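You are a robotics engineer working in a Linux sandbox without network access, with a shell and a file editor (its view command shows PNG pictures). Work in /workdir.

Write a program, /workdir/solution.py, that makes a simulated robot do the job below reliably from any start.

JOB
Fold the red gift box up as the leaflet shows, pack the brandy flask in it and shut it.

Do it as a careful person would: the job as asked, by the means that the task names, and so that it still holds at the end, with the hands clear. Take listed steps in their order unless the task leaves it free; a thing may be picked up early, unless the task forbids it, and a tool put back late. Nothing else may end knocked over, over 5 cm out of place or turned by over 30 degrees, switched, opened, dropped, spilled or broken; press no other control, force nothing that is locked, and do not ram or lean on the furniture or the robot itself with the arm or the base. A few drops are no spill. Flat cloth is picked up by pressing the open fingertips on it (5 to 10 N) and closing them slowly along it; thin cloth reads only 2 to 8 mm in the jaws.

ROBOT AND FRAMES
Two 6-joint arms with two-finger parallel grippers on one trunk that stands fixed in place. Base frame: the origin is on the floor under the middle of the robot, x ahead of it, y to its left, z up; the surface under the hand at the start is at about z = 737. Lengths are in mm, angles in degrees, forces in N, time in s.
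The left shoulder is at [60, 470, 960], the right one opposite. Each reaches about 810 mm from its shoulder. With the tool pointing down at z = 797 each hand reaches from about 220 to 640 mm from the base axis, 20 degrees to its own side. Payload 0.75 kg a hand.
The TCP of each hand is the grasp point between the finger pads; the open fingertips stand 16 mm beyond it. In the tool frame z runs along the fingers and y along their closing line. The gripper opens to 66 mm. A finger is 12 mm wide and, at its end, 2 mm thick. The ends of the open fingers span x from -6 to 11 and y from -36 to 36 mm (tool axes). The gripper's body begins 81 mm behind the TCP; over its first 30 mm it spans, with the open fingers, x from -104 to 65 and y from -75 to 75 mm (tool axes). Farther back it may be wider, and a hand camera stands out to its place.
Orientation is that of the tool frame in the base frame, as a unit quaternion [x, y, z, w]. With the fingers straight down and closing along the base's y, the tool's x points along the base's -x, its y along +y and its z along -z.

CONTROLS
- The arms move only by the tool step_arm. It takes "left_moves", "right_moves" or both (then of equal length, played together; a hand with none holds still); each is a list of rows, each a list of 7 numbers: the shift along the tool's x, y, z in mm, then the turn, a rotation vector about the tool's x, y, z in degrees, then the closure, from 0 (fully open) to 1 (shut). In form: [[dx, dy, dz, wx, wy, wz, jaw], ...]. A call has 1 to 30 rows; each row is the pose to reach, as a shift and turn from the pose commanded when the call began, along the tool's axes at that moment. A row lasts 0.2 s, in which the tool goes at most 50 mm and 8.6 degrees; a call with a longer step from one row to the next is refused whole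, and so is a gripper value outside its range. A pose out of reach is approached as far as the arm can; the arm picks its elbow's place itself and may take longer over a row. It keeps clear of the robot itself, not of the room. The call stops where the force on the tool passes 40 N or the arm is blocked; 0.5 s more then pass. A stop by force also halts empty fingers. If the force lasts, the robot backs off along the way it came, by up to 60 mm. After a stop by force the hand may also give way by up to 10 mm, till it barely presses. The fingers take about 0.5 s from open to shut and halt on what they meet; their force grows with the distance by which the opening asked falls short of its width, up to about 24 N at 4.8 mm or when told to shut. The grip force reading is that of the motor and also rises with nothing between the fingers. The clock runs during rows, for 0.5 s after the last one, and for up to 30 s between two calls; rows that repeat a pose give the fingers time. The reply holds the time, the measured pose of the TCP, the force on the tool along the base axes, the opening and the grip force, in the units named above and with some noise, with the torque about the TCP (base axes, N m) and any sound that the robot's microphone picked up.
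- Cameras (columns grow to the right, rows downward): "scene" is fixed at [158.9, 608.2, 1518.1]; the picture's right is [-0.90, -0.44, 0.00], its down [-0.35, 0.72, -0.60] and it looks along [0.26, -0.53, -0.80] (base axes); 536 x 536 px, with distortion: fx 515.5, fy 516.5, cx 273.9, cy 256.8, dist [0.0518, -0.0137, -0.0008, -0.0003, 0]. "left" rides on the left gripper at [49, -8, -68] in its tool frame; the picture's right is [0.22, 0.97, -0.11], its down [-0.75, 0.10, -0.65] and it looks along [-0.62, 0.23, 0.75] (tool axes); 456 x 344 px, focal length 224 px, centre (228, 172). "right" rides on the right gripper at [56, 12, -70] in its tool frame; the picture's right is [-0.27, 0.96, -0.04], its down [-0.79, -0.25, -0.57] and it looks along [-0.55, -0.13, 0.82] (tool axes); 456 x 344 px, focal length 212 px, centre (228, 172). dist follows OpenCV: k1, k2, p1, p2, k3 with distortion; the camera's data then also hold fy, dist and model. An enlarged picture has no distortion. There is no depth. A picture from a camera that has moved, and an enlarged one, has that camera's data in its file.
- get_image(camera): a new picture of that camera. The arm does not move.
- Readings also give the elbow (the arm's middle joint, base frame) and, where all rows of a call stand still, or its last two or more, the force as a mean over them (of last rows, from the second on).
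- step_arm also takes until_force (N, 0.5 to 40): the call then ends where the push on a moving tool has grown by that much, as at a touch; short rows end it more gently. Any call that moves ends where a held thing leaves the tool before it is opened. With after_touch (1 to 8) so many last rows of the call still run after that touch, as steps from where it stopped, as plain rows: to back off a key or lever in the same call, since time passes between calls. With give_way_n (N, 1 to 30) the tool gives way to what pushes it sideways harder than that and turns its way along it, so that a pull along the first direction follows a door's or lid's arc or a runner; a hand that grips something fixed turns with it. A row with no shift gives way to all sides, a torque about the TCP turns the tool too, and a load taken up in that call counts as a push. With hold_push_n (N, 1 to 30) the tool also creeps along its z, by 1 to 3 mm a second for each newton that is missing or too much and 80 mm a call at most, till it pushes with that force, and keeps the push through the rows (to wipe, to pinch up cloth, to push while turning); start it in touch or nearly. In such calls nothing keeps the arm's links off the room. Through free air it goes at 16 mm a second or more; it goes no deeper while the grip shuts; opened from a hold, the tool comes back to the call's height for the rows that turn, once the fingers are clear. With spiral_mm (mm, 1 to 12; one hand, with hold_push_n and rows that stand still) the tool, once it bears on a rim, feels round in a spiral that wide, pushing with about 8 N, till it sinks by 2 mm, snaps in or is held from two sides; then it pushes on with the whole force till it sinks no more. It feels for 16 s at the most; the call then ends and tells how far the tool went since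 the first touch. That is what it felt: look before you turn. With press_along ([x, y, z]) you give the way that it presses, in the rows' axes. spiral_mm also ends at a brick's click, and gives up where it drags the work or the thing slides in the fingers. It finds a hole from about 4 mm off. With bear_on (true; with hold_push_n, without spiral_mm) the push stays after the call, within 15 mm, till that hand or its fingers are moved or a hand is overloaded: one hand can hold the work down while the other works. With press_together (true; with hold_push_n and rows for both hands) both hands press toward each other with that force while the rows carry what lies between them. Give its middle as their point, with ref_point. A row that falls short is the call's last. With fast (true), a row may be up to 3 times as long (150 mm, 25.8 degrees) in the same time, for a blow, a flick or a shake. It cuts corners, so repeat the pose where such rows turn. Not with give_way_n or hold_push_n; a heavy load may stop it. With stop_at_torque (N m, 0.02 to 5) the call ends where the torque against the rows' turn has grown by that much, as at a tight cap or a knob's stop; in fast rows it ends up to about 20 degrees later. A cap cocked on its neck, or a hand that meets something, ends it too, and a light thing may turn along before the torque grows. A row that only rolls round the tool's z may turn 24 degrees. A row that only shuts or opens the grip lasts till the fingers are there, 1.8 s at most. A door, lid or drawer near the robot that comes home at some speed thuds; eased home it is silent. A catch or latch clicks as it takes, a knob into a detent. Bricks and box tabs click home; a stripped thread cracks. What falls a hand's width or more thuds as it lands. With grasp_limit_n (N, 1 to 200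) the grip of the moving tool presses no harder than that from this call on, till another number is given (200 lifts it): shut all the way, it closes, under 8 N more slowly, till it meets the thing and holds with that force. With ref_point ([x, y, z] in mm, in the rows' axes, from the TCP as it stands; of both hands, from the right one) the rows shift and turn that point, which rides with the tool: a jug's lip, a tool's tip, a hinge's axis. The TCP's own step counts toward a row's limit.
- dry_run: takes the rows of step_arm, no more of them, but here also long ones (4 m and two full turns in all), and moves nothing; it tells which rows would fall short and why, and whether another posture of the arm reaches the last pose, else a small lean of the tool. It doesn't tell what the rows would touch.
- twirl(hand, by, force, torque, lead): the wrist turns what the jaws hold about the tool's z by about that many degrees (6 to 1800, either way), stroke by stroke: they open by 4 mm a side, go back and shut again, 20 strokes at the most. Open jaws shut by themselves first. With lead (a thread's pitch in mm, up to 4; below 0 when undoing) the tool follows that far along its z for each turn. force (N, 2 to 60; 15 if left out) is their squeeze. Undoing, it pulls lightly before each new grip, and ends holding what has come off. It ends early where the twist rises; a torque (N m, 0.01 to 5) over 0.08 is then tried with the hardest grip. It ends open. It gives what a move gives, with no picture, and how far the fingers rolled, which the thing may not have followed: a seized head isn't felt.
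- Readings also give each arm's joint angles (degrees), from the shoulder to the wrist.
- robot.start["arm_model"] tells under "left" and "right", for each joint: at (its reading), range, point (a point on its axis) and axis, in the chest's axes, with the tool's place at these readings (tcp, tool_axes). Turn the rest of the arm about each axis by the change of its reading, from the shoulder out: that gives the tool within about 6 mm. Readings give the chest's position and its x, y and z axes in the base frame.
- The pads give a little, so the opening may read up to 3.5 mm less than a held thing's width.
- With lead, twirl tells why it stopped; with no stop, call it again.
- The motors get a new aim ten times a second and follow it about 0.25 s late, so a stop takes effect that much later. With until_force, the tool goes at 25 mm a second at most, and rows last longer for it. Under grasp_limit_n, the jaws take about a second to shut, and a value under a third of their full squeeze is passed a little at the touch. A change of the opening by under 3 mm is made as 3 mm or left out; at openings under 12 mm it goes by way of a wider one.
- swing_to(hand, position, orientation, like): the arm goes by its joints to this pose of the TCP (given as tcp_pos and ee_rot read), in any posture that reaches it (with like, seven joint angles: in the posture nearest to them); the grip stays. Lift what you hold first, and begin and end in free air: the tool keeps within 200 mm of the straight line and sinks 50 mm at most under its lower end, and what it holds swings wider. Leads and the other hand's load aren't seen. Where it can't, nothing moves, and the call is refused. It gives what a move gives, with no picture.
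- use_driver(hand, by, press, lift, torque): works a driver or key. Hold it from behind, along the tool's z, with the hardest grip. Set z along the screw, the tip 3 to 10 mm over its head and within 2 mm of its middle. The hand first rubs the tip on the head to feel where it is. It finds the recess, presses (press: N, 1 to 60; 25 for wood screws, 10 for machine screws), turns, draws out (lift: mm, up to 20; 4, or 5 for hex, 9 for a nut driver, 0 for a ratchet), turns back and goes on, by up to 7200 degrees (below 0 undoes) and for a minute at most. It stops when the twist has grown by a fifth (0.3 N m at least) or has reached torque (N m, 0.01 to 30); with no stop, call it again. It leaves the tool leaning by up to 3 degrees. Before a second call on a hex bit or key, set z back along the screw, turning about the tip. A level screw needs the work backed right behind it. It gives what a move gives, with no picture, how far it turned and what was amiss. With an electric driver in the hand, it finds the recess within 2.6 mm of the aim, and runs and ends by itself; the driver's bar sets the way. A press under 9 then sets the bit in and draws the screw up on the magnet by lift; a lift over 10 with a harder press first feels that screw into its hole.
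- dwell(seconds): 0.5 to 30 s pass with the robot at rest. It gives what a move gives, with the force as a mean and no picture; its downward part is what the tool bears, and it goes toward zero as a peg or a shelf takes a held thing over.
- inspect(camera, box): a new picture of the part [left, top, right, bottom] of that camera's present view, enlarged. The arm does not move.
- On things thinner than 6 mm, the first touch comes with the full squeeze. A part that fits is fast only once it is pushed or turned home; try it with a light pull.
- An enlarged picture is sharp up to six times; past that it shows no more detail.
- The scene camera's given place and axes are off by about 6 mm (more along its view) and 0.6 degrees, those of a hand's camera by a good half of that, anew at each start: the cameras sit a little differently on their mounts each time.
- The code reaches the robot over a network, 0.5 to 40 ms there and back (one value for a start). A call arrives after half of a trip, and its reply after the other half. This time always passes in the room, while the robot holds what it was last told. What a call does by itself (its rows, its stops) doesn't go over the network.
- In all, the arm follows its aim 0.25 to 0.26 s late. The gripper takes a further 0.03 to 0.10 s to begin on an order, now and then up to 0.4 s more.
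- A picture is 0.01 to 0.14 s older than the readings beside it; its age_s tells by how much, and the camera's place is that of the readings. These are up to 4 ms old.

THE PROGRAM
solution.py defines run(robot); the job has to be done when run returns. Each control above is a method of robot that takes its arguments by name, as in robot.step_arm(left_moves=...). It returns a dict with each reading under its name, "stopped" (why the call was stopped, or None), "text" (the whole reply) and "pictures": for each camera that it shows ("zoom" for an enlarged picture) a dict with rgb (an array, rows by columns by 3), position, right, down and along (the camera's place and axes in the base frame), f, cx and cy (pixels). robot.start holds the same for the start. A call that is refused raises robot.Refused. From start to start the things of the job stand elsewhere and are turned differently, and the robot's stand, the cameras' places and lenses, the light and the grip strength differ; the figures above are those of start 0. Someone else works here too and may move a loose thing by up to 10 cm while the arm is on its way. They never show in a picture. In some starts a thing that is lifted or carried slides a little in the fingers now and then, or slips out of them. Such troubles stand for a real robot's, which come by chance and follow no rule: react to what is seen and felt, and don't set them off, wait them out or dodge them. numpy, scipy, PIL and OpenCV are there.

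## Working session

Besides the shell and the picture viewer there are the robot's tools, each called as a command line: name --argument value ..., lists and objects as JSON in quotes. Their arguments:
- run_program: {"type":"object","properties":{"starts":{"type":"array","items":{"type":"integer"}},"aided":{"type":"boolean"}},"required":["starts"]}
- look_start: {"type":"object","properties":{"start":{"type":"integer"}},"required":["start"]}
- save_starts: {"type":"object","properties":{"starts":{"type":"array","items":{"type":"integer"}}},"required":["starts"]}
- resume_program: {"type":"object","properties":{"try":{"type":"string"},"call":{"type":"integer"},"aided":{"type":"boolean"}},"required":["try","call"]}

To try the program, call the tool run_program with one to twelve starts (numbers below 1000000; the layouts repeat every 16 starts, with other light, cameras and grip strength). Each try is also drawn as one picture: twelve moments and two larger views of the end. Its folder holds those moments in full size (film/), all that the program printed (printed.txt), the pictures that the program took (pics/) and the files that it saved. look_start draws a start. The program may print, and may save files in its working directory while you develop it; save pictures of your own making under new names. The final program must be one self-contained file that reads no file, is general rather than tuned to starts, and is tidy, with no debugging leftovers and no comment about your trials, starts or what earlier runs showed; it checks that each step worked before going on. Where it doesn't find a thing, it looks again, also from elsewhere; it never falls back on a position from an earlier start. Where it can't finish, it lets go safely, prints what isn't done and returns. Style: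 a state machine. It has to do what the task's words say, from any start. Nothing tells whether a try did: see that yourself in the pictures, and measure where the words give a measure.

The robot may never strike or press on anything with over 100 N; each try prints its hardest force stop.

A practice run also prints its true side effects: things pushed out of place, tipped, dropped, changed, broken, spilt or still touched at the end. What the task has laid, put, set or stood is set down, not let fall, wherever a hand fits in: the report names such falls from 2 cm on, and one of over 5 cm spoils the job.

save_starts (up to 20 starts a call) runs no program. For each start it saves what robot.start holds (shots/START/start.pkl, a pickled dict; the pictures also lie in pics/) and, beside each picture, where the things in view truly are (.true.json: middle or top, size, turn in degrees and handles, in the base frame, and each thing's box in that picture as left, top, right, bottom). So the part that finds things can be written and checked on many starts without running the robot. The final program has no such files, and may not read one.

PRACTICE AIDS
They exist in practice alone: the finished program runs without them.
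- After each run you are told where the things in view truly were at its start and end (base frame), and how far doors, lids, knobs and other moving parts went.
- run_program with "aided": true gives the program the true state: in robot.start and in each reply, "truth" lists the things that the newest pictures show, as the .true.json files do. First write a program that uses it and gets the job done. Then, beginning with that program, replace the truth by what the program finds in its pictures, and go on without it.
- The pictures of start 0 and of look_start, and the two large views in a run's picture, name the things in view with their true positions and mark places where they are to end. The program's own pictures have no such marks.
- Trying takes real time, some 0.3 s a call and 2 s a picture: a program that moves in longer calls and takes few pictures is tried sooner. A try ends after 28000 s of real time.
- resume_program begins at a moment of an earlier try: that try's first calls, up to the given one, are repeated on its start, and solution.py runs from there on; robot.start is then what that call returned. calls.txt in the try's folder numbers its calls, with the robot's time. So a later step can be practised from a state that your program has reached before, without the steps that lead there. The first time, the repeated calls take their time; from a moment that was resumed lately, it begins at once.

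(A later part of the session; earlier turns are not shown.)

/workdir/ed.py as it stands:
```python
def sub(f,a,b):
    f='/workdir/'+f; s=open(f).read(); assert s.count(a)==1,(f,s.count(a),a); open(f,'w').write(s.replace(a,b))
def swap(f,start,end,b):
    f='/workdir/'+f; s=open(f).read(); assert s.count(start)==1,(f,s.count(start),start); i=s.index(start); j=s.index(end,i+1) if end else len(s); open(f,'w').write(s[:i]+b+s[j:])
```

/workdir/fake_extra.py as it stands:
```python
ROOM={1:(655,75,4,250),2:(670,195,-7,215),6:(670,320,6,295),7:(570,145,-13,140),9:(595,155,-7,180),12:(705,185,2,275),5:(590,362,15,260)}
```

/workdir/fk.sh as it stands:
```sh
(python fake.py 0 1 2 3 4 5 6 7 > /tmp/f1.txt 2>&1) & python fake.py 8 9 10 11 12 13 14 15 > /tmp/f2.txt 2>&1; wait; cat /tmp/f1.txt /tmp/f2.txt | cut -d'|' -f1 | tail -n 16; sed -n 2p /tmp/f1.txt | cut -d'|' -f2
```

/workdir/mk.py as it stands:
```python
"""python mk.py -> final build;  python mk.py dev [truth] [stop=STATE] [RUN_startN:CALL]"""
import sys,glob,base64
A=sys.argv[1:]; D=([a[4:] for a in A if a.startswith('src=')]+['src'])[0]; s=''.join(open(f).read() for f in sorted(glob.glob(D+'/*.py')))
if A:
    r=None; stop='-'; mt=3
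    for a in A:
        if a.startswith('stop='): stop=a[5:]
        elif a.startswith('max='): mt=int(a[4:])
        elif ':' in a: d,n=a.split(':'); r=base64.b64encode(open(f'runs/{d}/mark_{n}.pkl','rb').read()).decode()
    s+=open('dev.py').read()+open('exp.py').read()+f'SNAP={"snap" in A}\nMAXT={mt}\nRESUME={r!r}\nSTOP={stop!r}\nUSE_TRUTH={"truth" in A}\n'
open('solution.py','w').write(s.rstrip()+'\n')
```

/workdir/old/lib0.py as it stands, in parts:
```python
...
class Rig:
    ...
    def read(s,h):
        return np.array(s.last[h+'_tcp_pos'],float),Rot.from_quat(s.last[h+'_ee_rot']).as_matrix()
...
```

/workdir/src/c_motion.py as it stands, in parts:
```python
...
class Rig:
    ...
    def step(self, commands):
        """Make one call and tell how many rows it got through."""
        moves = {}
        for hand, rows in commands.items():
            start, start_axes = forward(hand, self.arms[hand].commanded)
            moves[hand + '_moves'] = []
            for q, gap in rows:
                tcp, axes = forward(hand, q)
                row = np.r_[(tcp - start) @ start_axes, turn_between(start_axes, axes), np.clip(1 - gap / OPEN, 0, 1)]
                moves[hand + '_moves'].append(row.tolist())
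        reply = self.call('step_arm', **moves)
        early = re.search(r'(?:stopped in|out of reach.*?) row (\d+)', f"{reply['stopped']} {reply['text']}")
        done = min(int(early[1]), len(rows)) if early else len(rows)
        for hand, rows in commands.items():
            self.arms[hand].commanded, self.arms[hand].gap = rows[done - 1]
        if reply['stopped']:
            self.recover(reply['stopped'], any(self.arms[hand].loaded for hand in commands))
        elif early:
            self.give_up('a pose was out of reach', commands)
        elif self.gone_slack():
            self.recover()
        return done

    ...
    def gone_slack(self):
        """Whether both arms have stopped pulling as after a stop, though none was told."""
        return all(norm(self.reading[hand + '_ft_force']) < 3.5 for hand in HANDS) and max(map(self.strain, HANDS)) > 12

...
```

```bash
cd /workdir && cat fake.py; grep -n "File \"" /tmp/f1.txt | awk -F'in ' '{print $2}' | sort | uniq -c | sort -rn | head
```

```text
"""python fake.py LAYOUTS: offline dry run; flags reach, beam, table, hand-hand and (in travel) hand-box clearances"""
import os; exec(open('/workdir/lib.py').read()); np.set_printoptions(precision=0)
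class Fake(FakeRobot):
    class Refused(Exception): pass
    def any(s,**k): return {'text':'click'*any(f.name=='latch_side' for f in __import__('traceback').extract_stack()),'stopped':None,'pictures':{**s.start['pictures'],'zoom':s.start['pictures']['scene']}}
    inspect=dwell=get_image=step_arm=swing_to=any
Rig.joints=lambda g,h:g.arms[h].target if g.arms[h].target is not None else RESTING[h]
Rig.gap=lambda g,h:max(53 if j.state in('clear the table','pack the flask') else 8 if h!=j.holder and j.holder and 'side' in j.state else 2,g.arms[h].gap)
class F(Job):
    lower_tip=lambda j,h:np.array([0,0,20.])
    def picture(s,*a): pass
    view=picture
    def glance_at_flask(s,*a): pass
    def look_at_flask(s,h): s.face(h, s.flask.origin, (-90, 5, 0, 300), (-60, 15, 0, 300), (-90, 30, 0, 340))
    def measure(s,v,ex): return s.box.folded(ex)
    def nudge_route(s):
        h,W=super().nudge_route(); u=(W[0].tip-W[1].tip)/12; p=W[1].tip-4*u; r=p-s.box.rim().points.mean(0); a=np.degrees(np.cross(u,r)[2]/(GYRATION**2+r@r))*25*(len(W)-2)
        out.append(f'nudge {h[0]} at {s.box.local("left",p)[:2]} by {25*(len(W)-2)}'); s.box=s.box.moved(*(W[-1].tip+rz(a)@(s.box.origin-W[1].tip))[:2],s.box.yaw+a); out.append(f'{s.box.origin[:2]} {s.box.yaw:.0f}'); s.nudged=True; return h,W
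    def packing_grip(s,f):
        g=super().packing_grip(f)
        if s.state=="pack the flask" and f is s.flask: out.append(f"pe{g[0]:.0f}")
        return g
    def parking_move(s):
        g,p=super().parking_move(); out.append(f'park {g.hand[0]}{g.tilt},{g.along} e{s.grip_ease(s.flask,g):.0f} {p.origin[:2]}'); return g,p
    def survey(s):
        for h in HANDS: s.rig.swing(h,RESTING[h])
        z=L[2]-1.5; s.box=Box([L[0],L[1],z],L[3],L[4:7]); s.flask=Place(np.array([L[7],L[8],z]),L[9]); x,y,a,e=ROOM.get(i,(L[0]+300,L[1],0,L[0]-150))
        s.leaflet=Place(np.array([x,y,z]),a); s.table=np.minimum((TABLE_X-e)*cos(a)+TABLE_Y*sin(a),TABLE_Y+440)
exec(open('fake_extra.py').read())
play=Rig.play
def checked(g,paths):
    f=sys._getframe(1); tr=f.f_code.co_name=='travel'
    while isinstance(f.f_locals.get('self'),Rig) or f.f_code.co_name in('go','go_both','ready','withdraw','face','look','rest'): f=f.f_back
    up=lambda k,v:v<6 and worst.__setitem__((f.f_code.co_name,k),min(worst.get((f.f_code.co_name,k),1e9),v))
    R=j.box.rim().points
    for i in range(0,max(map(len,paths.values())),2):
        A={}
        for h in HANDS:
            q,gap=paths[h][i][:2] if h in paths else (g.arms[h].target,g.arms[h].gap); A[h]=(*g.arms[h].pose(q),gap); P=hand_points(*A[h])
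            if h in paths:
                up(h[0]+'table',P[:225,2].min()-j.box.origin[2]); up(h[0]+'beam',beam_distance(P)); up(h[0]+'q4',q[4]-2); up(h[0]+'reach',540-norm(chain(h,q)[2][3]-shoulder(h))); up(h[0]+'leaf',j.off_leaflet(P-(P[:,2:]-740)*[.5,0,0]))
                if tr: up(h[0]+'box',hand_distance(*A[h],R)-8)
        up('hands',min(hand_distance(*A[a],hand_points(*A[b])) for a,b in (HANDS,HANDS[::-1])))
    play(g,paths)
Rig.play=checked
for i in map(int,sys.argv[1:]):
    L=LAY[i]; j=F(Fake()); j.state=next(iter(STATES)); worst={}; out=[]; t=time.time()
    try:
        for _ in range(30):
            if j.state: j.state=STATES[j.state](j)
    except Trouble as e: out.append(f'TROUBLE {j.state}: {e}')
    print(i,j.state or '',j.rolling.origin[:2],*out,'|',*[f'{a}.{b}={v:.0f}' for (a,b),v in worst.items()],f'{time.time()-t:.0f}s',flush=True)
    328 step
    328 send
    327 recover
      1 travel
      1 play
      1 pick_flask
      1 move_flask_aside
      1 look_at_flask
      1 line
      1 getline
```

```bash
cd /workdir && cat > e.py <<'EOF'
from ed import *
sub('src/c_motion.py','''        elif self.gone_slack():
''','''        elif self.gone_slack() and not all(arm.adrift for arm in self.arms.values()):
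''')
sub('fake.py','''class F(Job):''','''Rig.gone_slack=lambda g:False
class F(Job):''')
EOF
python e.py; timeout 550 bash fk.sh 2>&1 | tail -20 | cut -c1-200; python mk.py; python -c "import ast;ast.parse(open('solution.py').read())"
```

```text
0  [335.   0.] park r20,-15 e20 [ 520. -340.] pe18 
1  [335.   0.] park r0,-15 e30 [ 520. -340.] pe19 
2  [335.   0.] park r20,-15 e27 [ 520. -340.] nudge l at [190. 122.] by 100 [313. 189.] 2 pe19 
3  [285.   0.] park r40,-15 e11 [ 480. -340.] nudge l at [184. 120.] by 75 [252. 165.] 2 pe18 
4  [305.   0.] park r0,-15 e33 [ 500. -340.] pe19 
5  [350.   0.] park l54,-40 e-8 [ 460. -160.] park r20,-15 e20 [ 540. -340.] nudge l at [130. 109.] by 75 [359. 104.] 19 pe19 
6  [375.  15.] park r40,-15 e18 [ 560. -340.] nudge l at [169. 119.] by 150 [386.  88.] -3 pe17 
7  [285.  30.] park r54,-15 e7 [ 460. -340.] pe19 
8  [285.   0.] park r0,-15 e19 [ 460. -340.] pe18 
9  [285.  30.] park r0,-15 e16 [ 460. -340.] nudge l at [-21. 197.] by 150 [294.  40.] -34 pe18 
10  [335.   0.] park r0,-15 e24 [ 520. -340.] nudge l at [177. 115.] by 100 [314.  46.] 25 pe17 
11  [335.   0.] park r0,-15 e27 [ 520. -340.] pe19 
12  [365.   0.] park r0,-15 e22 [ 560. -340.] nudge l at [182. 122.] by 125 [373.  90.] 4 pe18 
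13  [335.   0.] park r0,-15 e0 [ 520. -340.] pe18 
14  [335.   0.] park r20,-15 e15 [ 520. -340.] pe19 
15  [335.   0.] park r40,-15 e12 [ 520. -340.] pe18 
 tip_lid.lreach=3 7s
```

run_program --starts '[261,262,263,266,267,268,270,271,272,273,274,275]'

```text
start 261: the program ran to its end; ended at 1328 s after 602 calls; force stops 0; side effects: none; picture: runs/109_start261/film.png
truly, at the start (base frame, mm): red gift box middle [345.0, 131.0, 749.0], turned -54.0 degrees; brandy flask middle [611.0, -40.0, 760.0], turned -65.0 degrees; red gift box inside top [348.0, 133.0, 751.0], turned -54.0 degrees; red gift box left back ear middle [339.0, 261.0, 749.0], turned to 0.0 degrees (shut 90.0, open 0.0); red gift box left lid wing middle [407.0, 293.0, 749.0], turned to 0.0 degrees (shut 90.0, open 0.0); red gift box left wall top middle [263.0, 243.0, 749.0], turned to 0.0 degrees (shut 90.0, open 0.0); red gift box left outer wall middle [278.0, 222.0, 749.0], turned to -0.0 degrees (shut 90.0, open 0.0); red gift box left inner wall middle [248.0, 263.0, 749.0], turned to 0.0 degrees (shut 90.0, open 0.0); red gift box lid middle [462.0, 217.0, 749.0], turned to -0.0 degrees (shut 90.0, open 0.0); red gift box back wall middle [404.0, 175.0, 749.0], turned to -0.0 degrees (shut 90.0, open 0.0); red gift box tuck flap middle [517.0, 257.0, 749.0], turned to -0.0 degrees (shut 90.0, open 0.0); red gift box left front ear middle [223.0, 176.0, 749.0], turned to -0.0 degrees (shut 90.0, open 0.0); red gift box right lid wing middle [518.0, 142.0, 749.0], turned to 0.0 degrees (shut 90.0, open 0.0); red gift box front wall middle [286.0, 88.0, 749.0], turned to 0.0 degrees (shut 90.0, open 0.0); red gift box right back ear middle [467.0, 87.0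, 749.0], turned to 0.0 degrees (shut 90.0, open 0.0); leaflet middle [680.0, 387.0, 880.0], turned -75.0 degrees
truly, at the end (base frame, mm): red gift box middle [352.0, 24.0, 749.0], turned -80.0 degrees; red gift box inside top [356.0, 25.0, 751.0], turned -80.0 degrees; red gift box right wall top middle [367.0, -62.0, 794.0], turned to 94.2 degrees (shut 90.0, open 0.0); red gift box right front ear middle [338.0, -66.0, 771.0], turned to 89.4 degrees (shut 90.0, open 0.0); red gift box right outer wall middle [367.0, -65.0, 772.0], turned to 89.4 degrees (shut 90.0, open 0.0)
truly, parts that move: red gift box left back ear turns from 90 (shut) to 0 (open) degrees: 0 at the start, -3.9 to 146.9 on the way, 89.4 at the end; red gift box left lid wing turns from 90 (shut) to 0 (open) degrees: 0 at the start, -0.4 to 114.4 on the way, 88.4 at the end; red gift box left wall top turns from 90 (shut) to 0 (open) degrees: 0 at the start, -2.4 to 135.7 on the way, 93.4 at the end; red gift box left outer wall turns from 90 (shut) to 0 (open) degrees: -0 at the start, -3.3 to 90.1 on the way, 89.4 at the end; red gift box left inner wall turns from 90 (shut) to 0 (open) degrees: 0 at the start, -0.6 to 109.5 on the way, 85.7 at the end; red gift box lid turns from 90 (shut) to 0 (open) degrees: -0 at the start, -56.7 to 91.2 on the way, 91.2 at the end; red gift box back wall turns from 90 (shut) to 0 (open) degrees: -0 at the start, -0 to 137.1 on the way, 91.5 at the end; red gift box tuck flap turns from 90 (shut) to 0 (open) degrees: -0 at the start, -0 to 124 on the way, 88.2 at the end
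The flask is packed and the box is shut.

start 262: the program ran to its end; ended at 1269 s after 584 calls; force stops 0; side effects: none; picture: runs/109_start262/film.png
truly, at the start (base frame, mm): red gift box middle [430.0, 173.0, 734.0], turned -68.0 degrees; brandy flask middle [504.0, -69.0, 745.0], turned 79.0 degrees; red gift box inside top [434.0, 174.0, 736.0], turned -68.0 degrees; red gift box left outer wall middle [387.0, 282.0, 734.0], turned to -0.0 degrees (shut 90.0, open 0.0); red gift box left wall top middle [377.0, 307.0, 734.0], turned to 0.0 degrees (shut 90.0, open 0.0); red gift box left back ear middle [456.0, 304.0, 734.0], turned to 0.0 degrees (shut 90.0, open 0.0); red gift box left inner wall middle [368.0, 331.0, 734.0], turned to 0.0 degrees (shut 90.0, open 0.0); red gift box right front ear middle [405.0, 42.0, 734.0], turned to -0.0 degrees (shut 90.0, open 0.0); red gift box left front ear middle [322.0, 251.0, 734.0], turned to -0.0 degrees (shut 90.0, open 0.0); red gift box left lid wing middle [530.0, 319.0, 734.0], turned to 0.0 degrees (shut 90.0, open 0.0); red gift box right inner wall middle [493.0, 15.0, 734.0], turned to 0.0 degrees (shut 90.0, open 0.0); red gift box back wall middle [499.0, 200.0, 734.0], turned to -0.0 degrees (shut 90.0, open 0.0); red gift box right wall top middle [484.0, 38.0, 734.0], turned to 0.0 degrees (shut 90.0, open 0.0); red gift box right outer wall middle [474.0, 63.0, 734.0], turned to -0.0 degrees (shut 90.0, open 0.0); red gift box front wall middle [362.0, 146.0, 734.0], turned to 0.0 degrees (shut 90.0, open 0.0); red gift box lid middle [565.0, 226.0, 734.0], turned to -0.0 degrees (shut 90.0, open 0.0)
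truly, at the end (base frame, mm): red gift box middle [352.0, 33.0, 734.0], turned -77.0 degrees; red gift box inside top [356.0, 33.0, 736.0], turned -77.0 degrees; red gift box right wall top middle [372.0, -56.0, 781.0], turned to 94.0 degrees (shut 90.0, open 0.0)
truly, parts that move: red gift box left outer wall turns from 90 (shut) to 0 (open) degrees: -0 at the start, -9.2 to 90.5 on the way, 89.4 at the end; red gift box left wall top turns from 90 (shut) to 0 (open) degrees: 0 at the start, 0 to 139 on the way, 94.9 at the end; red gift box left back ear turns from 90 (shut) to 0 (open) degrees: 0 at the start, -4.1 to 149 on the way, 89.4 at the end; red gift box left inner wall turns from 90 (shut) to 0 (open) degrees: 0 at the start, -0.4 to 96.5 on the way, 84.2 at the end; red gift box right front ear turns from 90 (shut) to 0 (open) degrees: -0 at the start, -0 to 154 on the way, 89.4 at the end; red gift box left front ear turns from 90 (shut) to 0 (open) degrees: -0 at the start, -0 to 154.1 on the way, 89.4 at the end; red gift box left lid wing turns from 90 (shut) to 0 (open) degrees: 0 at the start, -0.8 to 113.2 on the way, 88.5 at the end; red gift box right inner wall turns from 90 (shut) to 0 (open) degrees: 0 at the start, 0 to 122.7 on the way, 85.3 at the end
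The flask is packed and the box is shut.

start 263: the program ran to its end; ended at 1302 s after 597 calls; force stops 0; side effects: none; picture: runs/109_start263/film.png
truly, at the start (base frame, mm): red gift box middle [256.0, 6.0, 746.0], turned -129.0 degrees; brandy flask middle [244.0, -251.0, 757.0], turned -52.0 degrees; red gift box inside top [259.0, 4.0, 747.0], turned -129.0 degrees; red gift box right lid wing middle [304.0, -161.0, 746.0], turned to 0.0 degrees (shut 90.0, open 0.0); red gift box left outer wall middle [330.0, 96.0, 746.0], turned to -0.0 degrees (shut 90.0, open 0.0); red gift box front wall middle [201.0, 51.0, 746.0], turned to 0.0 degrees (shut 90.0, open 0.0); red gift box back wall middle [312.0, -40.0, 746.0], turned to -0.0 degrees (shut 90.0, open 0.0); red gift box left front ear middle [271.0, 136.0, 746.0], turned to -0.0 degrees (shut 90.0, open 0.0); red gift box left back ear middle [380.0, 46.0, 746.0], turned to 0.0 degrees (shut 90.0, open 0.0); red gift box left wall top middle [348.0, 118.0, 746.0], turned to 0.0 degrees (shut 90.0, open 0.0); red gift box tuck flap middle [417.0, -127.0, 746.0], turned to -0.0 degrees (shut 90.0, open 0.0); red gift box left inner wall middle [365.0, 138.0, 746.0], turned to 0.0 degrees (shut 90.0, open 0.0); red gift box lid middle [366.0, -84.0, 746.0], turned to -0.0 degrees (shut 90.0, open 0.0); red gift box right back ear middle [241.0, -124.0, 746.0], turned to 0.0 degrees (shut 90.0, open 0.0); red gift box left lid wing middle [429.0, -9.0, 746.0], turned to 0.0 degrees (shut 90.0, open 0.0); red gift box right outer wall middle [182.0, -85.0, 746.0], turned to -0.0 degrees (shut 90.0, open 0.0)
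truly, at the end (base frame, mm): red gift box middle [339.0, 15.0, 746.0], turned -82.0 degrees; brandy flask middle [340.0, 11.0, 760.0], turned -81.0 degrees; red gift box inside top [343.0, 15.0, 747.0], turned -82.0 degrees; red gift box right wall top middle [351.0, -74.0, 794.0], turned to 94.0 degrees (shut 90.0, open 0.0); red gift box right outer wall middle [352.0, -77.0, 770.0], turned to 89.4 degrees (shut 90.0, open 0.0); red gift box right front ear middle [324.0, -78.0, 769.0], turned to 89.4 degrees (shut 90.0, open 0.0); red gift box right inner wall middle [351.0, -70.0, 770.0], turned to 85.3 degrees (shut 90.0, open 0.0); red gift box right lid wing middle [350.0, -66.0, 775.0], turned to 88.5 degrees (shut 90.0, open 0.0); red gift box right back ear middle [377.0, -71.0, 768.0], turned to 89.4 degrees (shut 90.0, open 0.0)
truly, parts that move: red gift box right lid wing turns from 90 (shut) to 0 (open) degrees: 0 at the start, 0 to 113.7 on the way, 88.5 at the end; red gift box left outer wall turns from 90 (shut) to 0 (open) degrees: -0 at the start, -8.4 to 90.5 on the way, 89.4 at the end; red gift box front wall turns from 90 (shut) to 0 (open) degrees: 0 at the start, 0 to 91.3 on the way, 89 at the end; red gift box back wall turns from 90 (shut) to 0 (open) degrees: -0 at the start, -0 to 137.8 on the way, 91.5 at the end; red gift box left front ear turns from 90 (shut) to 0 (open) degrees: -0 at the start, -0 to 152.6 on the way, 89.4 at the end; red gift box left back ear turns from 90 (shut) to 0 (open) degrees: 0 at the start, -4.8 to 149.5 on the way, 89.4 at the end; red gift box left wall top turns from 90 (shut) to 0 (open) degrees: 0 at the start, 0 to 137.2 on the way, 94.6 at the end; red gift box tuck flap turns from 90 (shut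) to 0 (open) degrees: -0 at the start, -0 to 123.2 on the way, 88.1 at the end
The flask is packed and the box is shut.

start 266: the program ran to its end; ended at 1275 s after 594 calls; force stops 0; side effects: none; picture: runs/109_start266/film.png
truly, at the start (base frame, mm): red gift box middle [320.0, 106.0, 735.0], turned -48.0 degrees; brandy flask middle [334.0, -264.0, 746.0], turned 29.0 degrees; red gift box inside top [323.0, 108.0, 736.0], turned -48.0 degrees; red gift box back wall middle [377.0, 157.0, 735.0], turned to -0.0 degrees (shut 90.0, open 0.0); red gift box front wall middle [264.0, 54.0, 735.0], turned to 0.0 degrees (shut 90.0, open 0.0); red gift box right front ear middle [338.0, -25.0, 735.0], turned to -0.0 degrees (shut 90.0, open 0.0); red gift box left outer wall middle [244.0, 189.0, 735.0], turned to -0.0 degrees (shut 90.0, open 0.0); red gift box left back ear middle [303.0, 236.0, 735.0], turned to 0.0 degrees (shut 90.0, open 0.0); red gift box right outer wall middle [396.0, 22.0, 735.0], turned to -0.0 degrees (shut 90.0, open 0.0); red gift box right back ear middle [449.0, 76.0, 735.0], turned to 0.0 degrees (shut 90.0, open 0.0); red gift box lid middle [432.0, 208.0, 735.0], turned to -0.0 degrees (shut 90.0, open 0.0); red gift box left wall top middle [226.0, 209.0, 735.0], turned to 0.0 degrees (shut 90.0, open 0.0); red gift box left front ear middle [192.0, 135.0, 735.0], turned to -0.0 degrees (shut 90.0, open 0.0); red gift box right wall top middle [415.0, 2.0, 735.0], turned to 0.0 degrees (shut 90.0, open 0.0); red gift box right inner wall middle [432.0, -17.0, 735.0], turned to 0.0 degrees (shut 90.0, open 0.0); red gift box left lid wing middle [369.0, 278.0, 735.0], turned to 0.0 degrees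 (shut 90.0, open 0.0)
truly, at the end (base frame, mm): red gift box middle [340.0, 30.0, 735.0], turned -73.0 degrees; red gift box inside top [344.0, 31.0, 736.0], turned -73.0 degrees
truly, parts that move: red gift box back wall turns from 90 (shut) to 0 (open) degrees: -0 at the start, -0 to 137.2 on the way, 91.6 at the end; red gift box front wall turns from 90 (shut) to 0 (open) degrees: 0 at the start, 0 to 90.8 on the way, 88.9 at the end; red gift box right front ear turns from 90 (shut) to 0 (open) degrees: -0 at the start, -0.5 to 153.3 on the way, 89.4 at the end; red gift box left outer wall turns from 90 (shut) to 0 (open) degrees: -0 at the start, -5.7 to 90.5 on the way, 89.4 at the end; red gift box left back ear turns from 90 (shut) to 0 (open) degrees: 0 at the start, -3.9 to 148.6 on the way, 89.5 at the end; red gift box right outer wall turns from 90 (shut) to 0 (open) degrees: -0 at the start, -2.4 to 90.6 on the way, 89.4 at the end; red gift box right back ear turns from 90 (shut) to 0 (open) degrees: 0 at the start, -3.9 to 150.8 on the way, 89.5 at the end; red gift box lid turns from 90 (shut) to 0 (open) degrees: -0 at the start, -56.7 to 91 on the way, 91 at the end
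The flask is packed and the box is shut.

start 267: the program ran to its end; ended at 1348 s after 626 calls; force stops 0; side effects: none; picture: runs/109_start267/film.png
truly, at the start (base frame, mm): red gift box middle [348.0, 141.0, 746.0], turned -94.0 degrees; brandy flask middle [360.0, -122.0, 757.0], turned 92.0 degrees; red gift box inside top [351.0, 141.0, 747.0], turned -94.0 degrees; red gift box right inner wall middle [334.0, -33.0, 746.0], turned to 0.0 degrees (shut 90.0, open 0.0); red gift box right wall top middle [336.0, -6.0, 746.0], turned to 0.0 degrees (shut 90.0, open 0.0); red gift box right outer wall middle [339.0, 21.0, 746.0], turned to -0.0 degrees (shut 90.0, open 0.0); red gift box right back ear middle [408.0, 23.0, 746.0], turned to 0.0 degrees (shut 90.0, open 0.0); red gift box right front ear middle [270.0, 33.0, 746.0], turned to -0.0 degrees (shut 90.0, open 0.0); red gift box right lid wing middle [479.0, 28.0, 746.0], turned to 0.0 degrees (shut 90.0, open 0.0); red gift box left outer wall middle [357.0, 262.0, 746.0], turned to -0.0 degrees (shut 90.0, open 0.0); red gift box left wall top middle [359.0, 289.0, 746.0], turned to 0.0 degrees (shut 90.0, open 0.0); red gift box left front ear middle [288.0, 260.0, 746.0], turned to -0.0 degrees (shut 90.0, open 0.0); red gift box left back ear middle [425.0, 249.0, 746.0], turned to 0.0 degrees (shut 90.0, open 0.0); red gift box left inner wall middle [361.0, 315.0, 746.0], turned to 0.0 degrees (shut 90.0, open 0.0); red gift box back wall middle [418.0, 136.0, 746.0], turned to -0.0 degrees (shut 90.0, open 0.0); red gift box front wall middle [278.0, 147.0, 746.0], turned to 0.0 degrees (shut 90.0, open 0.0)
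truly, at the end (base frame, mm): red gift box middle [329.0, 32.0, 746.0], turned -83.0 degrees; brandy flask middle [330.0, 30.0, 760.0], turned 97.0 degrees; red gift box inside top [333.0, 33.0, 747.0], turned -83.0 degrees; red gift box right wall top middle [341.0, -61.0, 793.0], turned to 94.1 degrees (shut 90.0, open 0.0); red gift box right outer wall middle [342.0, -64.0, 770.0], turned to 89.4 degrees (shut 90.0, open 0.0); red gift box right front ear middle [315.0, -64.0, 769.0], turned to 89.4 degrees (shut 90.0, open 0.0); red gift box right inner wall middle [341.0, -57.0, 770.0], turned to 85.1 degrees (shut 90.0, open 0.0)
truly, parts that move: red gift box right inner wall turns from 90 (shut) to 0 (open) degrees: 0 at the start, -1.3 to 122.4 on the way, 85.1 at the end; red gift box right wall top turns from 90 (shut) to 0 (open) degrees: 0 at the start, -0.8 to 138.7 on the way, 94.1 at the end; red gift box right outer wall turns from 90 (shut) to 0 (open) degrees: -0 at the start, -7.2 to 90.6 on the way, 89.4 at the end; red gift box right back ear turns from 90 (shut) to 0 (open) degrees: 0 at the start, -4.5 to 147.9 on the way, 89.4 at the end; red gift box right front ear turns from 90 (shut) to 0 (open) degrees: -0 at the start, -0 to 154.2 on the way, 89.4 at the end; red gift box right lid wing turns from 90 (shut) to 0 (open) degrees: 0 at the start, -3.4 to 102.6 on the way, 88.5 at the end; red gift box left outer wall turns from 90 (shut) to 0 (open) degrees: -0 at the start, -5.4 to 90.5 on the way, 89.4 at the end; red gift box left wall top turns from 90 (shut) to 0 (open) degrees: 0 at the start, -3.3 to 135.4 on the way, 94.6 at the end
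clear the table: stopped in row 7 (right hand): the held thing left the tool; the commanded pose is now the measured one
The flask is packed and the box is shut.

start 268: the program ran to its end; ended at 1299 s after 589 calls; force stops 0; side effects: none; picture: runs/109_start268/film.png
truly, at the start (base frame, mm): red gift box middle [405.0, 160.0, 737.0], turned -65.0 degrees; brandy flask middle [466.0, -223.0, 748.0], turned -19.0 degrees; red gift box inside top [408.0, 161.0, 738.0], turned -65.0 degrees; red gift box right front ear middle [379.0, 28.0, 737.0], turned to -0.0 degrees (shut 90.0, open 0.0); red gift box right inner wall middle [478.0, 0.0, 737.0], turned to -0.0 degrees (shut 90.0, open 0.0); red gift box right wall top middle [466.0, 26.0, 737.0], turned to -0.0 degrees (shut 90.0, open 0.0); red gift box right outer wall middle [453.0, 54.0, 737.0], turned to -0.0 degrees (shut 90.0, open 0.0); red gift box front wall middle [333.0, 127.0, 737.0], turned to 0.0 degrees (shut 90.0, open 0.0); red gift box left front ear middle [288.0, 226.0, 737.0], turned to -0.0 degrees (shut 90.0, open 0.0); red gift box right back ear middle [521.0, 93.0, 737.0], turned to 0.0 degrees (shut 90.0, open 0.0); red gift box left outer wall middle [356.0, 266.0, 737.0], turned to -0.0 degrees (shut 90.0, open 0.0); red gift box left wall top middle [344.0, 293.0, 737.0], turned to -0.0 degrees (shut 90.0, open 0.0); red gift box left inner wall middle [332.0, 319.0, 737.0], turned to -0.0 degrees (shut 90.0, open 0.0); red gift box back wall middle [477.0, 193.0, 737.0], turned to -0.0 degrees (shut 90.0, open 0.0); red gift box left back ear middle [430.0, 291.0, 737.0], turned to 0.0 degrees (shut 90.0, open 0.0); red gift box right lid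 wing middle [590.0, 137.0, 737.0], turned to 0.0 degrees (shut 90.0, open 0.0)
truly, at the end (base frame, mm): red gift box middle [333.0, 22.0, 737.0], turned -86.0 degrees; red gift box inside top [338.0, 22.0, 738.0], turned -86.0 degrees; red gift box right wall top middle [340.0, -65.0, 790.0], turned to 90.8 degrees (shut 90.0, open 0.0); red gift box right outer wall middle [340.0, -68.0, 764.0], turned to 89.5 degrees (shut 90.0, open 0.0); red gift box right front ear middle [309.0, -67.0, 762.0], turned to 89.4 degrees (shut 90.0, open 0.0)
truly, parts that move: red gift box right front ear turns from 90 (shut) to 0 (open) degrees: -0 at the start, -0 to 154.8 on the way, 89.4 at the end; red gift box right inner wall turns from 90 (shut) to 0 (open) degrees: -0 at the start, -0 to 123.4 on the way, 88.5 at the end; red gift box right wall top turns from 90 (shut) to 0 (open) degrees: -0 at the start, -3.3 to 123.2 on the way, 90.8 at the end; red gift box right outer wall turns from 90 (shut) to 0 (open) degrees: -0 at the start, -3.8 to 90.5 on the way, 89.5 at the end; red gift box front wall turns from 90 (shut) to 0 (open) degrees: 0 at the start, 0 to 91 on the way, 89 at the end; red gift box left front ear turns from 90 (shut) to 0 (open) degrees: -0 at the start, -0 to 152.8 on the way, 89.4 at the end; red gift box right back ear turns from 90 (shut) to 0 (open) degrees: 0 at the start, -3.7 to 143.5 on the way, 89.5 at the end; red gift box left outer wall turns from 90 (shut) to 0 (open) degrees: -0 at the start, -9.8 to 90.5 on the way, 89.5 at the end
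The flask is packed and the box is shut.

start 270: the program ran to its end; ended at 1306 s after 588 calls; force stops 0; side effects: none; picture: runs/109_start270/film.png
truly, at the start (base frame, mm): red gift box middle [366.0, 102.0, 748.0], turned -89.0 degrees; brandy flask middle [475.0, -140.0, 759.0], turned 167.0 degrees; red gift box inside top [370.0, 102.0, 749.0], turned -89.0 degrees; red gift box right inner wall middle [370.0, -78.0, 748.0], turned to 0.0 degrees (shut 90.0, open 0.0); red gift box right wall top middle [369.0, -49.0, 748.0], turned to -0.0 degrees (shut 90.0, open 0.0); red gift box right outer wall middle [368.0, -19.0, 748.0], turned to -0.0 degrees (shut 90.0, open 0.0); red gift box right front ear middle [290.0, -13.0, 748.0], turned to -0.0 degrees (shut 90.0, open 0.0); red gift box left outer wall middle [363.0, 223.0, 748.0], turned to -0.0 degrees (shut 90.0, open 0.0); red gift box left wall top middle [363.0, 253.0, 748.0], turned to -0.0 degrees (shut 90.0, open 0.0); red gift box left inner wall middle [362.0, 283.0, 748.0], turned to -0.0 degrees (shut 90.0, open 0.0); red gift box left front ear middle [285.0, 214.0, 748.0], turned to -0.0 degrees (shut 90.0, open 0.0); red gift box left back ear middle [442.0, 218.0, 748.0], turned to 0.0 degrees (shut 90.0, open 0.0); red gift box right back ear middle [447.0, -10.0, 748.0], turned to 0.0 degrees (shut 90.0, open 0.0); red gift box front wall middle [286.0, 101.0, 748.0], turned to 0.0 degrees (shut 90.0, open 0.0); red gift box back wall middle [446.0, 104.0, 748.0], turned to -0.0 degrees (shut 90.0, open 0.0); red gift box left lid wing middle [523.0, 208.0, 748.0], turned to 0.0 degrees (shut 90.0, open 0.0)
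truly, at the end (base frame, mm): red gift box middle [342.0, 15.0, 748.0], turned -78.0 degrees; brandy flask middle [344.0, 13.0, 762.0], turned 100.0 degrees; red gift box inside top [346.0, 16.0, 749.0], turned -78.0 degrees; red gift box right wall top middle [361.0, -74.0, 801.0], turned to 90.1 degrees (shut 90.0, open 0.0); red gift box right front ear middle [331.0, -81.0, 773.0], turned to 89.4 degrees (shut 90.0, open 0.0); red gift box right outer wall middle [361.0, -78.0, 775.0], turned to 89.5 degrees (shut 90.0, open 0.0); red gift box right inner wall middle [360.0, -71.0, 775.0], turned to 89.2 degrees (shut 90.0, open 0.0); red gift box right lid wing middle [359.0, -67.0, 779.0], turned to 88.8 degrees (shut 90.0, open 0.0); red gift box right back ear middle [390.0, -68.0, 772.0], turned to 89.5 degrees (shut 90.0, open 0.0)
truly, parts that move: red gift box right inner wall turns from 90 (shut) to 0 (open) degrees: 0 at the start, 0 to 121.5 on the way, 89.2 at the end; red gift box right wall top turns from 90 (shut) to 0 (open) degrees: -0 at the start, -3.2 to 122.9 on the way, 90.1 at the end; red gift box right outer wall turns from 90 (shut) to 0 (open) degrees: -0 at the start, -3.5 to 90.5 on the way, 89.5 at the end; red gift box right front ear turns from 90 (shut) to 0 (open) degrees: -0 at the start, -0 to 153.7 on the way, 89.4 at the end; red gift box left outer wall turns from 90 (shut) to 0 (open) degrees: -0 at the start, -7.9 to 90.4 on the way, 89.5 at the end; red gift box left wall top turns from 90 (shut) to 0 (open) degrees: -0 at the start, -0 to 133 on the way, 94.3 at the end; red gift box left inner wall turns from 90 (shut) to 0 (open) degrees: -0 at the start, -0.1 to 109.9 on the way, 85.2 at the end; red gift box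 left front ear turns from 90 (shut) to 0 (open) degrees: -0 at the start, -0 to 144.8 on the way, 89.4 at the end
The flask is packed and the box is shut.

start 271: the program ran to its end; ended at 1231 s after 577 calls; force stops 0; side effects: none; picture: runs/109_start271/film.png
truly, at the start (base frame, mm): red gift box middle [325.0, 116.0, 741.0], turned -86.0 degrees; brandy flask middle [440.0, -109.0, 752.0], turned -63.0 degrees; red gift box inside top [329.0, 116.0, 742.0], turned -86.0 degrees; red gift box right inner wall middle [338.0, -52.0, 741.0], turned to 0.0 degrees (shut 90.0, open 0.0); red gift box right wall top middle [336.0, -27.0, 741.0], turned to 0.0 degrees (shut 90.0, open 0.0); red gift box right outer wall middle [334.0, -2.0, 741.0], turned to -0.0 degrees (shut 90.0, open 0.0); red gift box right back ear middle [404.0, 8.0, 741.0], turned to 0.0 degrees (shut 90.0, open 0.0); red gift box right front ear middle [263.0, -2.0, 741.0], turned to -0.0 degrees (shut 90.0, open 0.0); red gift box right lid wing middle [474.0, 27.0, 741.0], turned to 0.0 degrees (shut 90.0, open 0.0); red gift box left back ear middle [387.0, 233.0, 741.0], turned to 0.0 degrees (shut 90.0, open 0.0); red gift box left outer wall middle [317.0, 233.0, 741.0], turned to -0.0 degrees (shut 90.0, open 0.0); red gift box left wall top middle [315.0, 259.0, 741.0], turned to 0.0 degrees (shut 90.0, open 0.0); red gift box back wall middle [397.0, 121.0, 741.0], turned to -0.0 degrees (shut 90.0, open 0.0); red gift box left inner wall middle [313.0, 283.0, 741.0], turned to 0.0 degrees (shut 90.0, open 0.0); red gift box left lid wing middle [460.0, 225.0, 741.0], turned to 0.0 degrees (shut 90.0, open 0.0); red gift box front wall middle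 [254.0, 110.0, 741.0], turned to 0.0 degrees (shut 90.0, open 0.0)
truly, at the end (base frame, mm): red gift box middle [344.0, 40.0, 741.0], turned -78.0 degrees; brandy flask middle [344.0, 36.0, 755.0], turned -78.0 degrees; red gift box inside top [348.0, 41.0, 742.0], turned -78.0 degrees; red gift box right wall top middle [363.0, -50.0, 785.0], turned to 94.6 degrees (shut 90.0, open 0.0)
truly, parts that move: red gift box right inner wall turns from 90 (shut) to 0 (open) degrees: 0 at the start, -2.1 to 121.6 on the way, 84.6 at the end; red gift box right wall top turns from 90 (shut) to 0 (open) degrees: 0 at the start, 0 to 138.4 on the way, 94.6 at the end; red gift box right outer wall turns from 90 (shut) to 0 (open) degrees: -0 at the start, -7.8 to 90.6 on the way, 89.4 at the end; red gift box right back ear turns from 90 (shut) to 0 (open) degrees: 0 at the start, -4.1 to 151.3 on the way, 89.4 at the end; red gift box right front ear turns from 90 (shut) to 0 (open) degrees: -0 at the start, -0 to 152.6 on the way, 89.4 at the end; red gift box right lid wing turns from 90 (shut) to 0 (open) degrees: 0 at the start, -3.1 to 103.1 on the way, 88.3 at the end; red gift box left back ear turns from 90 (shut) to 0 (open) degrees: 0 at the start, -4.1 to 147.8 on the way, 89.4 at the end; red gift box left outer wall turns from 90 (shut) to 0 (open) degrees: -0 at the start, -0.9 to 90.5 on the way, 89.4 at the end
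The flask is packed and the box is shut.

start 272: the program ran to its end; ended at 1253 s after 567 calls; force stops 0; side effects: none; picture: runs/109_start272/film.png
truly, at the start (base frame, mm): red gift box middle [340.0, 188.0, 739.0], turned -91.0 degrees; brandy flask middle [429.0, -128.0, 750.0], turned 159.0 degrees; red gift box inside top [344.0, 188.0, 740.0], turned -91.0 degrees; red gift box left outer wall middle [342.0, 309.0, 739.0], turned to -0.0 degrees (shut 90.0, open 0.0); red gift box back wall middle [419.0, 186.0, 739.0], turned to -0.0 degrees (shut 90.0, open 0.0); red gift box front wall middle [261.0, 189.0, 739.0], turned to 0.0 degrees (shut 90.0, open 0.0); red gift box left back ear middle [420.0, 302.0, 739.0], turned to 0.0 degrees (shut 90.0, open 0.0); red gift box left wall top middle [343.0, 338.0, 739.0], turned to -0.0 degrees (shut 90.0, open 0.0); red gift box left front ear middle [265.0, 304.0, 739.0], turned to -0.0 degrees (shut 90.0, open 0.0); red gift box left inner wall middle [343.0, 366.0, 739.0], turned to 0.0 degrees (shut 90.0, open 0.0); red gift box right inner wall middle [337.0, 9.0, 739.0], turned to 0.0 degrees (shut 90.0, open 0.0); red gift box right wall top middle [337.0, 37.0, 739.0], turned to -0.0 degrees (shut 90.0, open 0.0); red gift box lid middle [497.0, 185.0, 739.0], turned to -0.0 degrees (shut 90.0, open 0.0); red gift box left lid wing middle [500.0, 288.0, 739.0], turned to 0.0 degrees (shut 90.0, open 0.0); red gift box right outer wall middle [338.0, 66.0, 739.0], turned to -0.0 degrees (shut 90.0, open 0.0); red gift box right back ear middle [416.0, 71.0, 739.0], turned to 0.0 degrees (shut 90.0, open 0.0)
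truly, at the end (base frame, mm): red gift box middle [340.0, 17.0, 739.0], turned -68.0 degrees; red gift box inside top [344.0, 18.0, 740.0], turned -68.0 degrees; red gift box right wall top middle [374.0, -69.0, 790.0], turned to 94.2 degrees (shut 90.0, open 0.0); red gift box right front ear middle [346.0, -81.0, 763.0], turned to 89.4 degrees (shut 90.0, open 0.0); red gift box right outer wall middle [376.0, -73.0, 765.0], turned to 89.5 degrees (shut 90.0, open 0.0)
truly, parts that move: red gift box left outer wall turns from 90 (shut) to 0 (open) degrees: -0 at the start, -9.6 to 90.5 on the way, 89.5 at the end; red gift box back wall turns from 90 (shut) to 0 (open) degrees: -0 at the start, -0.1 to 137.1 on the way, 91.4 at the end; red gift box front wall turns from 90 (shut) to 0 (open) degrees: 0 at the start, 0 to 90.9 on the way, 89.1 at the end; red gift box left back ear turns from 90 (shut) to 0 (open) degrees: 0 at the start, -3.9 to 148 on the way, 89.5 at the end; red gift box left wall top turns from 90 (shut) to 0 (open) degrees: -0 at the start, -2.1 to 125.7 on the way, 94.2 at the end; red gift box left front ear turns from 90 (shut) to 0 (open) degrees: -0 at the start, -0 to 153.9 on the way, 89.4 at the end; red gift box left inner wall turns from 90 (shut) to 0 (open) degrees: 0 at the start, 0 to 108.3 on the way, 85 at the end; red gift box right inner wall turns from 90 (shut) to 0 (open) degrees: 0 at the start, -0.1 to 123.2 on the way, 85 at the end
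The flask is packed and the box is shut.

start 273: the program ran to its end; ended at 1309 s after 598 calls; force stops 0; side effects: none; picture: runs/109_start273/film.png
truly, at the start (base frame, mm): red gift box middle [386.0, -28.0, 744.0], turned -104.0 degrees; brandy flask middle [417.0, -240.0, 755.0], turned -163.0 degrees; red gift box inside top [390.0, -29.0, 745.0], turned -104.0 degrees; red gift box left front ear middle [345.0, 97.0, 744.0], turned to -0.0 degrees (shut 90.0, open 0.0); red gift box left outer wall middle [414.0, 85.0, 744.0], turned to -0.0 degrees (shut 90.0, open 0.0); red gift box left wall top middle [420.0, 110.0, 744.0], turned to 0.0 degrees (shut 90.0, open 0.0); red gift box front wall middle [317.0, -11.0, 744.0], turned to 0.0 degrees (shut 90.0, open 0.0); red gift box left inner wall middle [426.0, 134.0, 744.0], turned to 0.0 degrees (shut 90.0, open 0.0); red gift box left back ear middle [481.0, 63.0, 744.0], turned to 0.0 degrees (shut 90.0, open 0.0); red gift box back wall middle [456.0, -46.0, 744.0], turned to -0.0 degrees (shut 90.0, open 0.0); red gift box right front ear middle [291.0, -120.0, 744.0], turned to -0.0 degrees (shut 90.0, open 0.0); red gift box left lid wing middle [548.0, 33.0, 744.0], turned to 0.0 degrees (shut 90.0, open 0.0); red gift box right outer wall middle [358.0, -142.0, 744.0], turned to -0.0 degrees (shut 90.0, open 0.0); red gift box lid middle [523.0, -62.0, 744.0], turned to -0.0 degrees (shut 90.0, open 0.0); red gift box right inner wall middle [346.0, -191.0, 744.0], turned to 0.0 degrees (shut 90.0, open 0.0); red gift box right wall top middle [352.0, -167.0, 744.0], turned to 0.0 degrees (shut 90.0, open 0.0)
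truly, at the end (base frame, mm): red gift box middle [338.0, 32.0, 744.0], turned -72.0 degrees; brandy flask middle [340.0, 28.0, 758.0], turned -70.0 degrees; red gift box inside top [341.0, 34.0, 745.0], turned -72.0 degrees; red gift box right wall top middle [366.0, -54.0, 788.0], turned to 94.1 degrees (shut 90.0, open 0.0); red gift box right front ear middle [339.0, -63.0, 765.0], turned to 89.4 degrees (shut 90.0, open 0.0)
truly, parts that move: red gift box left front ear turns from 90 (shut) to 0 (open) degrees: -0 at the start, -0 to 153.4 on the way, 89.4 at the end; red gift box left outer wall turns from 90 (shut) to 0 (open) degrees: -0 at the start, -4.5 to 90.5 on the way, 89.4 at the end; red gift box left wall top turns from 90 (shut) to 0 (open) degrees: 0 at the start, 0 to 136.9 on the way, 94.3 at the end; red gift box front wall turns from 90 (shut) to 0 (open) degrees: 0 at the start, 0 to 91.1 on the way, 89 at the end; red gift box left inner wall turns from 90 (shut) to 0 (open) degrees: 0 at the start, -1.5 to 109.4 on the way, 84.8 at the end; red gift box left back ear turns from 90 (shut) to 0 (open) degrees: 0 at the start, -5.2 to 145.4 on the way, 89.4 at the end; red gift box back wall turns from 90 (shut) to 0 (open) degrees: -0 at the start, -0 to 138.1 on the way, 91.5 at the end; red gift box right front ear turns from 90 (shut) to 0 (open) degrees: -0 at the start, -0 to 153.6 on the way, 89.4 at the end
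The flask is packed and the box is shut.

start 274: the program ran to its end; ended at 1273 s after 593 calls; force stops 0; side effects: none; picture: runs/109_start274/film.png
truly, at the start (base frame, mm): red gift box middle [344.0, 239.0, 746.0], turned -71.0 degrees; brandy flask middle [519.0, -239.0, 757.0], turned -21.0 degrees; red gift box inside top [348.0, 240.0, 748.0], turned -71.0 degrees; red gift box left back ear middle [386.0, 368.0, 746.0], turned to 0.0 degrees (shut 90.0, open 0.0); red gift box left outer wall middle [307.0, 349.0, 746.0], turned to -0.0 degrees (shut 90.0, open 0.0); red gift box left wall top middle [298.0, 378.0, 746.0], turned to -0.0 degrees (shut 90.0, open 0.0); red gift box left inner wall middle [288.0, 406.0, 746.0], turned to -0.0 degrees (shut 90.0, open 0.0); red gift box left lid wing middle [470.0, 383.0, 746.0], turned to 0.0 degrees (shut 90.0, open 0.0); red gift box back wall middle [423.0, 265.0, 746.0], turned to -0.0 degrees (shut 90.0, open 0.0); red gift box right front ear middle [302.0, 110.0, 746.0], turned to -0.0 degrees (shut 90.0, open 0.0); red gift box left front ear middle [233.0, 317.0, 746.0], turned to -0.0 degrees (shut 90.0, open 0.0); red gift box lid middle [499.0, 291.0, 746.0], turned to -0.0 degrees (shut 90.0, open 0.0); red gift box right inner wall middle [400.0, 72.0, 746.0], turned to -0.0 degrees (shut 90.0, open 0.0); red gift box right wall top middle [391.0, 100.0, 746.0], turned to -0.0 degrees (shut 90.0, open 0.0); red gift box right outer wall middle [381.0, 129.0, 746.0], turned to -0.0 degrees (shut 90.0, open 0.0); red gift box front wall middle [266.0, 213.0, 746.0], turned to 0.0 degrees (shut 90.0, open 0.0)
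truly, at the end (base frame, mm): red gift box middle [341.0, 12.0, 746.0], turned -84.0 degrees; red gift box right wall top middle [349.0, -73.0, 801.0], turned to 80.4 degrees (shut 90.0, open 0.0); red gift box right outer wall middle [350.0, -76.0, 774.0], turned to 89.6 degrees (shut 90.0, open 0.0); red gift box right front ear middle [317.0, -76.0, 772.0], turned to 89.5 degrees (shut 90.0, open 0.0); red gift box right inner wall middle [349.0, -69.0, 775.0], turned to 98.8 degrees (shut 90.0, open 0.0)
truly, parts that move: red gift box left back ear turns from 90 (shut) to 0 (open) degrees: 0 at the start, -3.6 to 149.5 on the way, 89.5 at the end; red gift box left outer wall turns from 90 (shut) to 0 (open) degrees: -0 at the start, -12.2 to 90.5 on the way, 89.5 at the end; red gift box left wall top turns from 90 (shut) to 0 (open) degrees: -0 at the start, -0.4 to 138.1 on the way, 94.9 at the end; red gift box left inner wall turns from 90 (shut) to 0 (open) degrees: -0 at the start, -0.4 to 108.8 on the way, 84.9 at the end; red gift box left lid wing turns from 90 (shut) to 0 (open) degrees: 0 at the start, -3.5 to 104.6 on the way, 88.2 at the end; red gift box back wall turns from 90 (shut) to 0 (open) degrees: -0 at the start, -0.1 to 137 on the way, 91.4 at the end; red gift box right front ear turns from 90 (shut) to 0 (open) degrees: -0 at the start, -0 to 151.6 on the way, 89.5 at the end; red gift box left front ear turns from 90 (shut) to 0 (open) degrees: -0 at the start, -0 to 155.3 on the way, 89.5 at the end
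The flask is packed and the box is shut.

start 275: the program ran to its end; ended at 1301 s after 597 calls; force stops 0; side effects: none; picture: runs/109_start275/film.png
truly, at the start (base frame, mm): red gift box middle [276.0, 203.0, 743.0], turned -75.0 degrees; brandy flask middle [449.0, 6.0, 754.0], turned 12.0 degrees; red gift box inside top [280.0, 204.0, 745.0], turned -75.0 degrees; red gift box right inner wall middle [322.0, 35.0, 743.0], turned to -0.0 degrees (shut 90.0, open 0.0); red gift box right wall top middle [314.0, 63.0, 743.0], turned to -0.0 degrees (shut 90.0, open 0.0); red gift box right outer wall middle [306.0, 92.0, 743.0], turned to -0.0 degrees (shut 90.0, open 0.0); red gift box right front ear middle [228.0, 78.0, 743.0], turned to -0.0 degrees (shut 90.0, open 0.0); red gift box left back ear middle [323.0, 328.0, 743.0], turned to 0.0 degrees (shut 90.0, open 0.0); red gift box left lid wing middle [405.0, 339.0, 743.0], turned to 0.0 degrees (shut 90.0, open 0.0); red gift box right back ear middle [381.0, 120.0, 743.0], turned to 0.0 degrees (shut 90.0, open 0.0); red gift box left inner wall middle [230.0, 372.0, 743.0], turned to -0.0 degrees (shut 90.0, open 0.0); red gift box left wall top middle [237.0, 343.0, 743.0], turned to -0.0 degrees (shut 90.0, open 0.0); red gift box left outer wall middle [245.0, 314.0, 743.0], turned to -0.0 degrees (shut 90.0, open 0.0); red gift box front wall middle [199.0, 182.0, 743.0], turned to 0.0 degrees (shut 90.0, open 0.0); red gift box right lid wing middle [456.0, 153.0, 743.0], turned to 0.0 degrees (shut 90.0, open 0.0); red gift box back wall middle [354.0, 225.0, 743.0], turned to -0.0 degrees (shut 90.0, open 0.0)
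truly, at the end (base frame, mm): red gift box middle [337.0, 20.0, 743.0], turned -78.0 degrees; red gift box right wall top middle [355.0, -63.0, 797.0], turned to 90.1 degrees (shut 90.0, open 0.0); red gift box right front ear middle [325.0, -69.0, 769.0], turned to 89.4 degrees (shut 90.0, open 0.0); red gift box right outer wall middle [356.0, -66.0, 770.0], turned to 89.5 degrees (shut 90.0, open 0.0); red gift box right lid wing middle [353.0, -56.0, 775.0], turned to 88.8 degrees (shut 90.0, open 0.0)
truly, parts that move: red gift box right inner wall turns from 90 (shut) to 0 (open) degrees: -0 at the start, -0 to 123.5 on the way, 89.2 at the end; red gift box right wall top turns from 90 (shut) to 0 (open) degrees: -0 at the start, -2.9 to 132.7 on the way, 90.1 at the end; red gift box right outer wall turns from 90 (shut) to 0 (open) degrees: -0 at the start, -4.9 to 90.5 on the way, 89.5 at the end; red gift box right front ear turns from 90 (shut) to 0 (open) degrees: -0 at the start, -0 to 138.8 on the way, 89.4 at the end; red gift box left back ear turns from 90 (shut) to 0 (open) degrees: 0 at the start, -3.3 to 147.9 on the way, 89.5 at the end; red gift box left lid wing turns from 90 (shut) to 0 (open) degrees: 0 at the start, 0 to 110.3 on the way, 88.8 at the end; red gift box right back ear turns from 90 (shut) to 0 (open) degrees: 0 at the start, -3.3 to 150.4 on the way, 89.5 at the end; red gift box left inner wall turns from 90 (shut) to 0 (open) degrees: -0 at the start, -0 to 105.2 on the way, 89.3 at the end
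The flask is packed and the box is shut.
```

```bash
cd /workdir && cp solution.py old/solution_109.py && cp -r src old/src_109; cat t30.py; python t30.py 109; ls runs/109_start261 runs/109_start261/film; for d in runs/109_start*; do echo "$d: $(cat $d/printed.txt | tr '\n' '|' | cut -c1-200)"; done
```

```text
import glob,cv2,sys,numpy as np
ims=[]
for d in sorted(glob.glob('runs/'+sys.argv[1]+'_start*')):
    F=sorted(glob.glob(d+'/pics/*.png'),key=lambda f:int(f.split('/')[-1].split('_')[0]))
    for f in F[-2:]:
        im=cv2.imread(f); s=200/max(im.shape[:2]); im=cv2.resize(im,None,fx=s,fy=s,interpolation=cv2.INTER_AREA); o=np.zeros((200,200,3),'uint8'); o[:im.shape[0],:im.shape[1]]=im
        cv2.putText(o,d.split('start')[1],(2,196),0,.5,(0,255,0),1); ims.append(o)
ims+=[ims[0]*0]*(-len(ims)%6)
cv2.imwrite('dbg/m.png',np.vstack([np.hstack(ims[i:i+6]) for i in range(0,len(ims),6)]))
runs/109_start261:
calls.txt
film
film.png
pics
printed.txt
solution.py

runs/109_start261/film:
00_0s.png
01_48s.png
02_90s.png
03_138s.png
04_219s.png
05_312s.png
06_433s.png
07_607s.png
08_853s.png
09_1000s.png
10_1170s.png
11_1328s.png
runs/109_start261: The flask is packed and the box is shut.|
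runs/109_start262: The flask is packed and the box is shut.|
runs/109_start263: The flask is packed and the box is shut.|
runs/109_start266: The flask is packed and the box is shut.|
runs/109_start267: clear the table: stopped in row 7 (right hand): the held thing left the tool; the commanded pose is now the measured one|The flask is packed and the box is shut.|
runs/109_start268: The flask is packed and the box is shut.|
runs/109_start270: The flask is packed and the box is shut.|
runs/109_start271: The flask is packed and the box is shut.|
runs/109_start272: The flask is packed and the box is shut.|
runs/109_start273: The flask is packed and the box is shut.|
runs/109_start274: The flask is packed and the box is shut.|
runs/109_start275: The flask is packed and the box is shut.|
```

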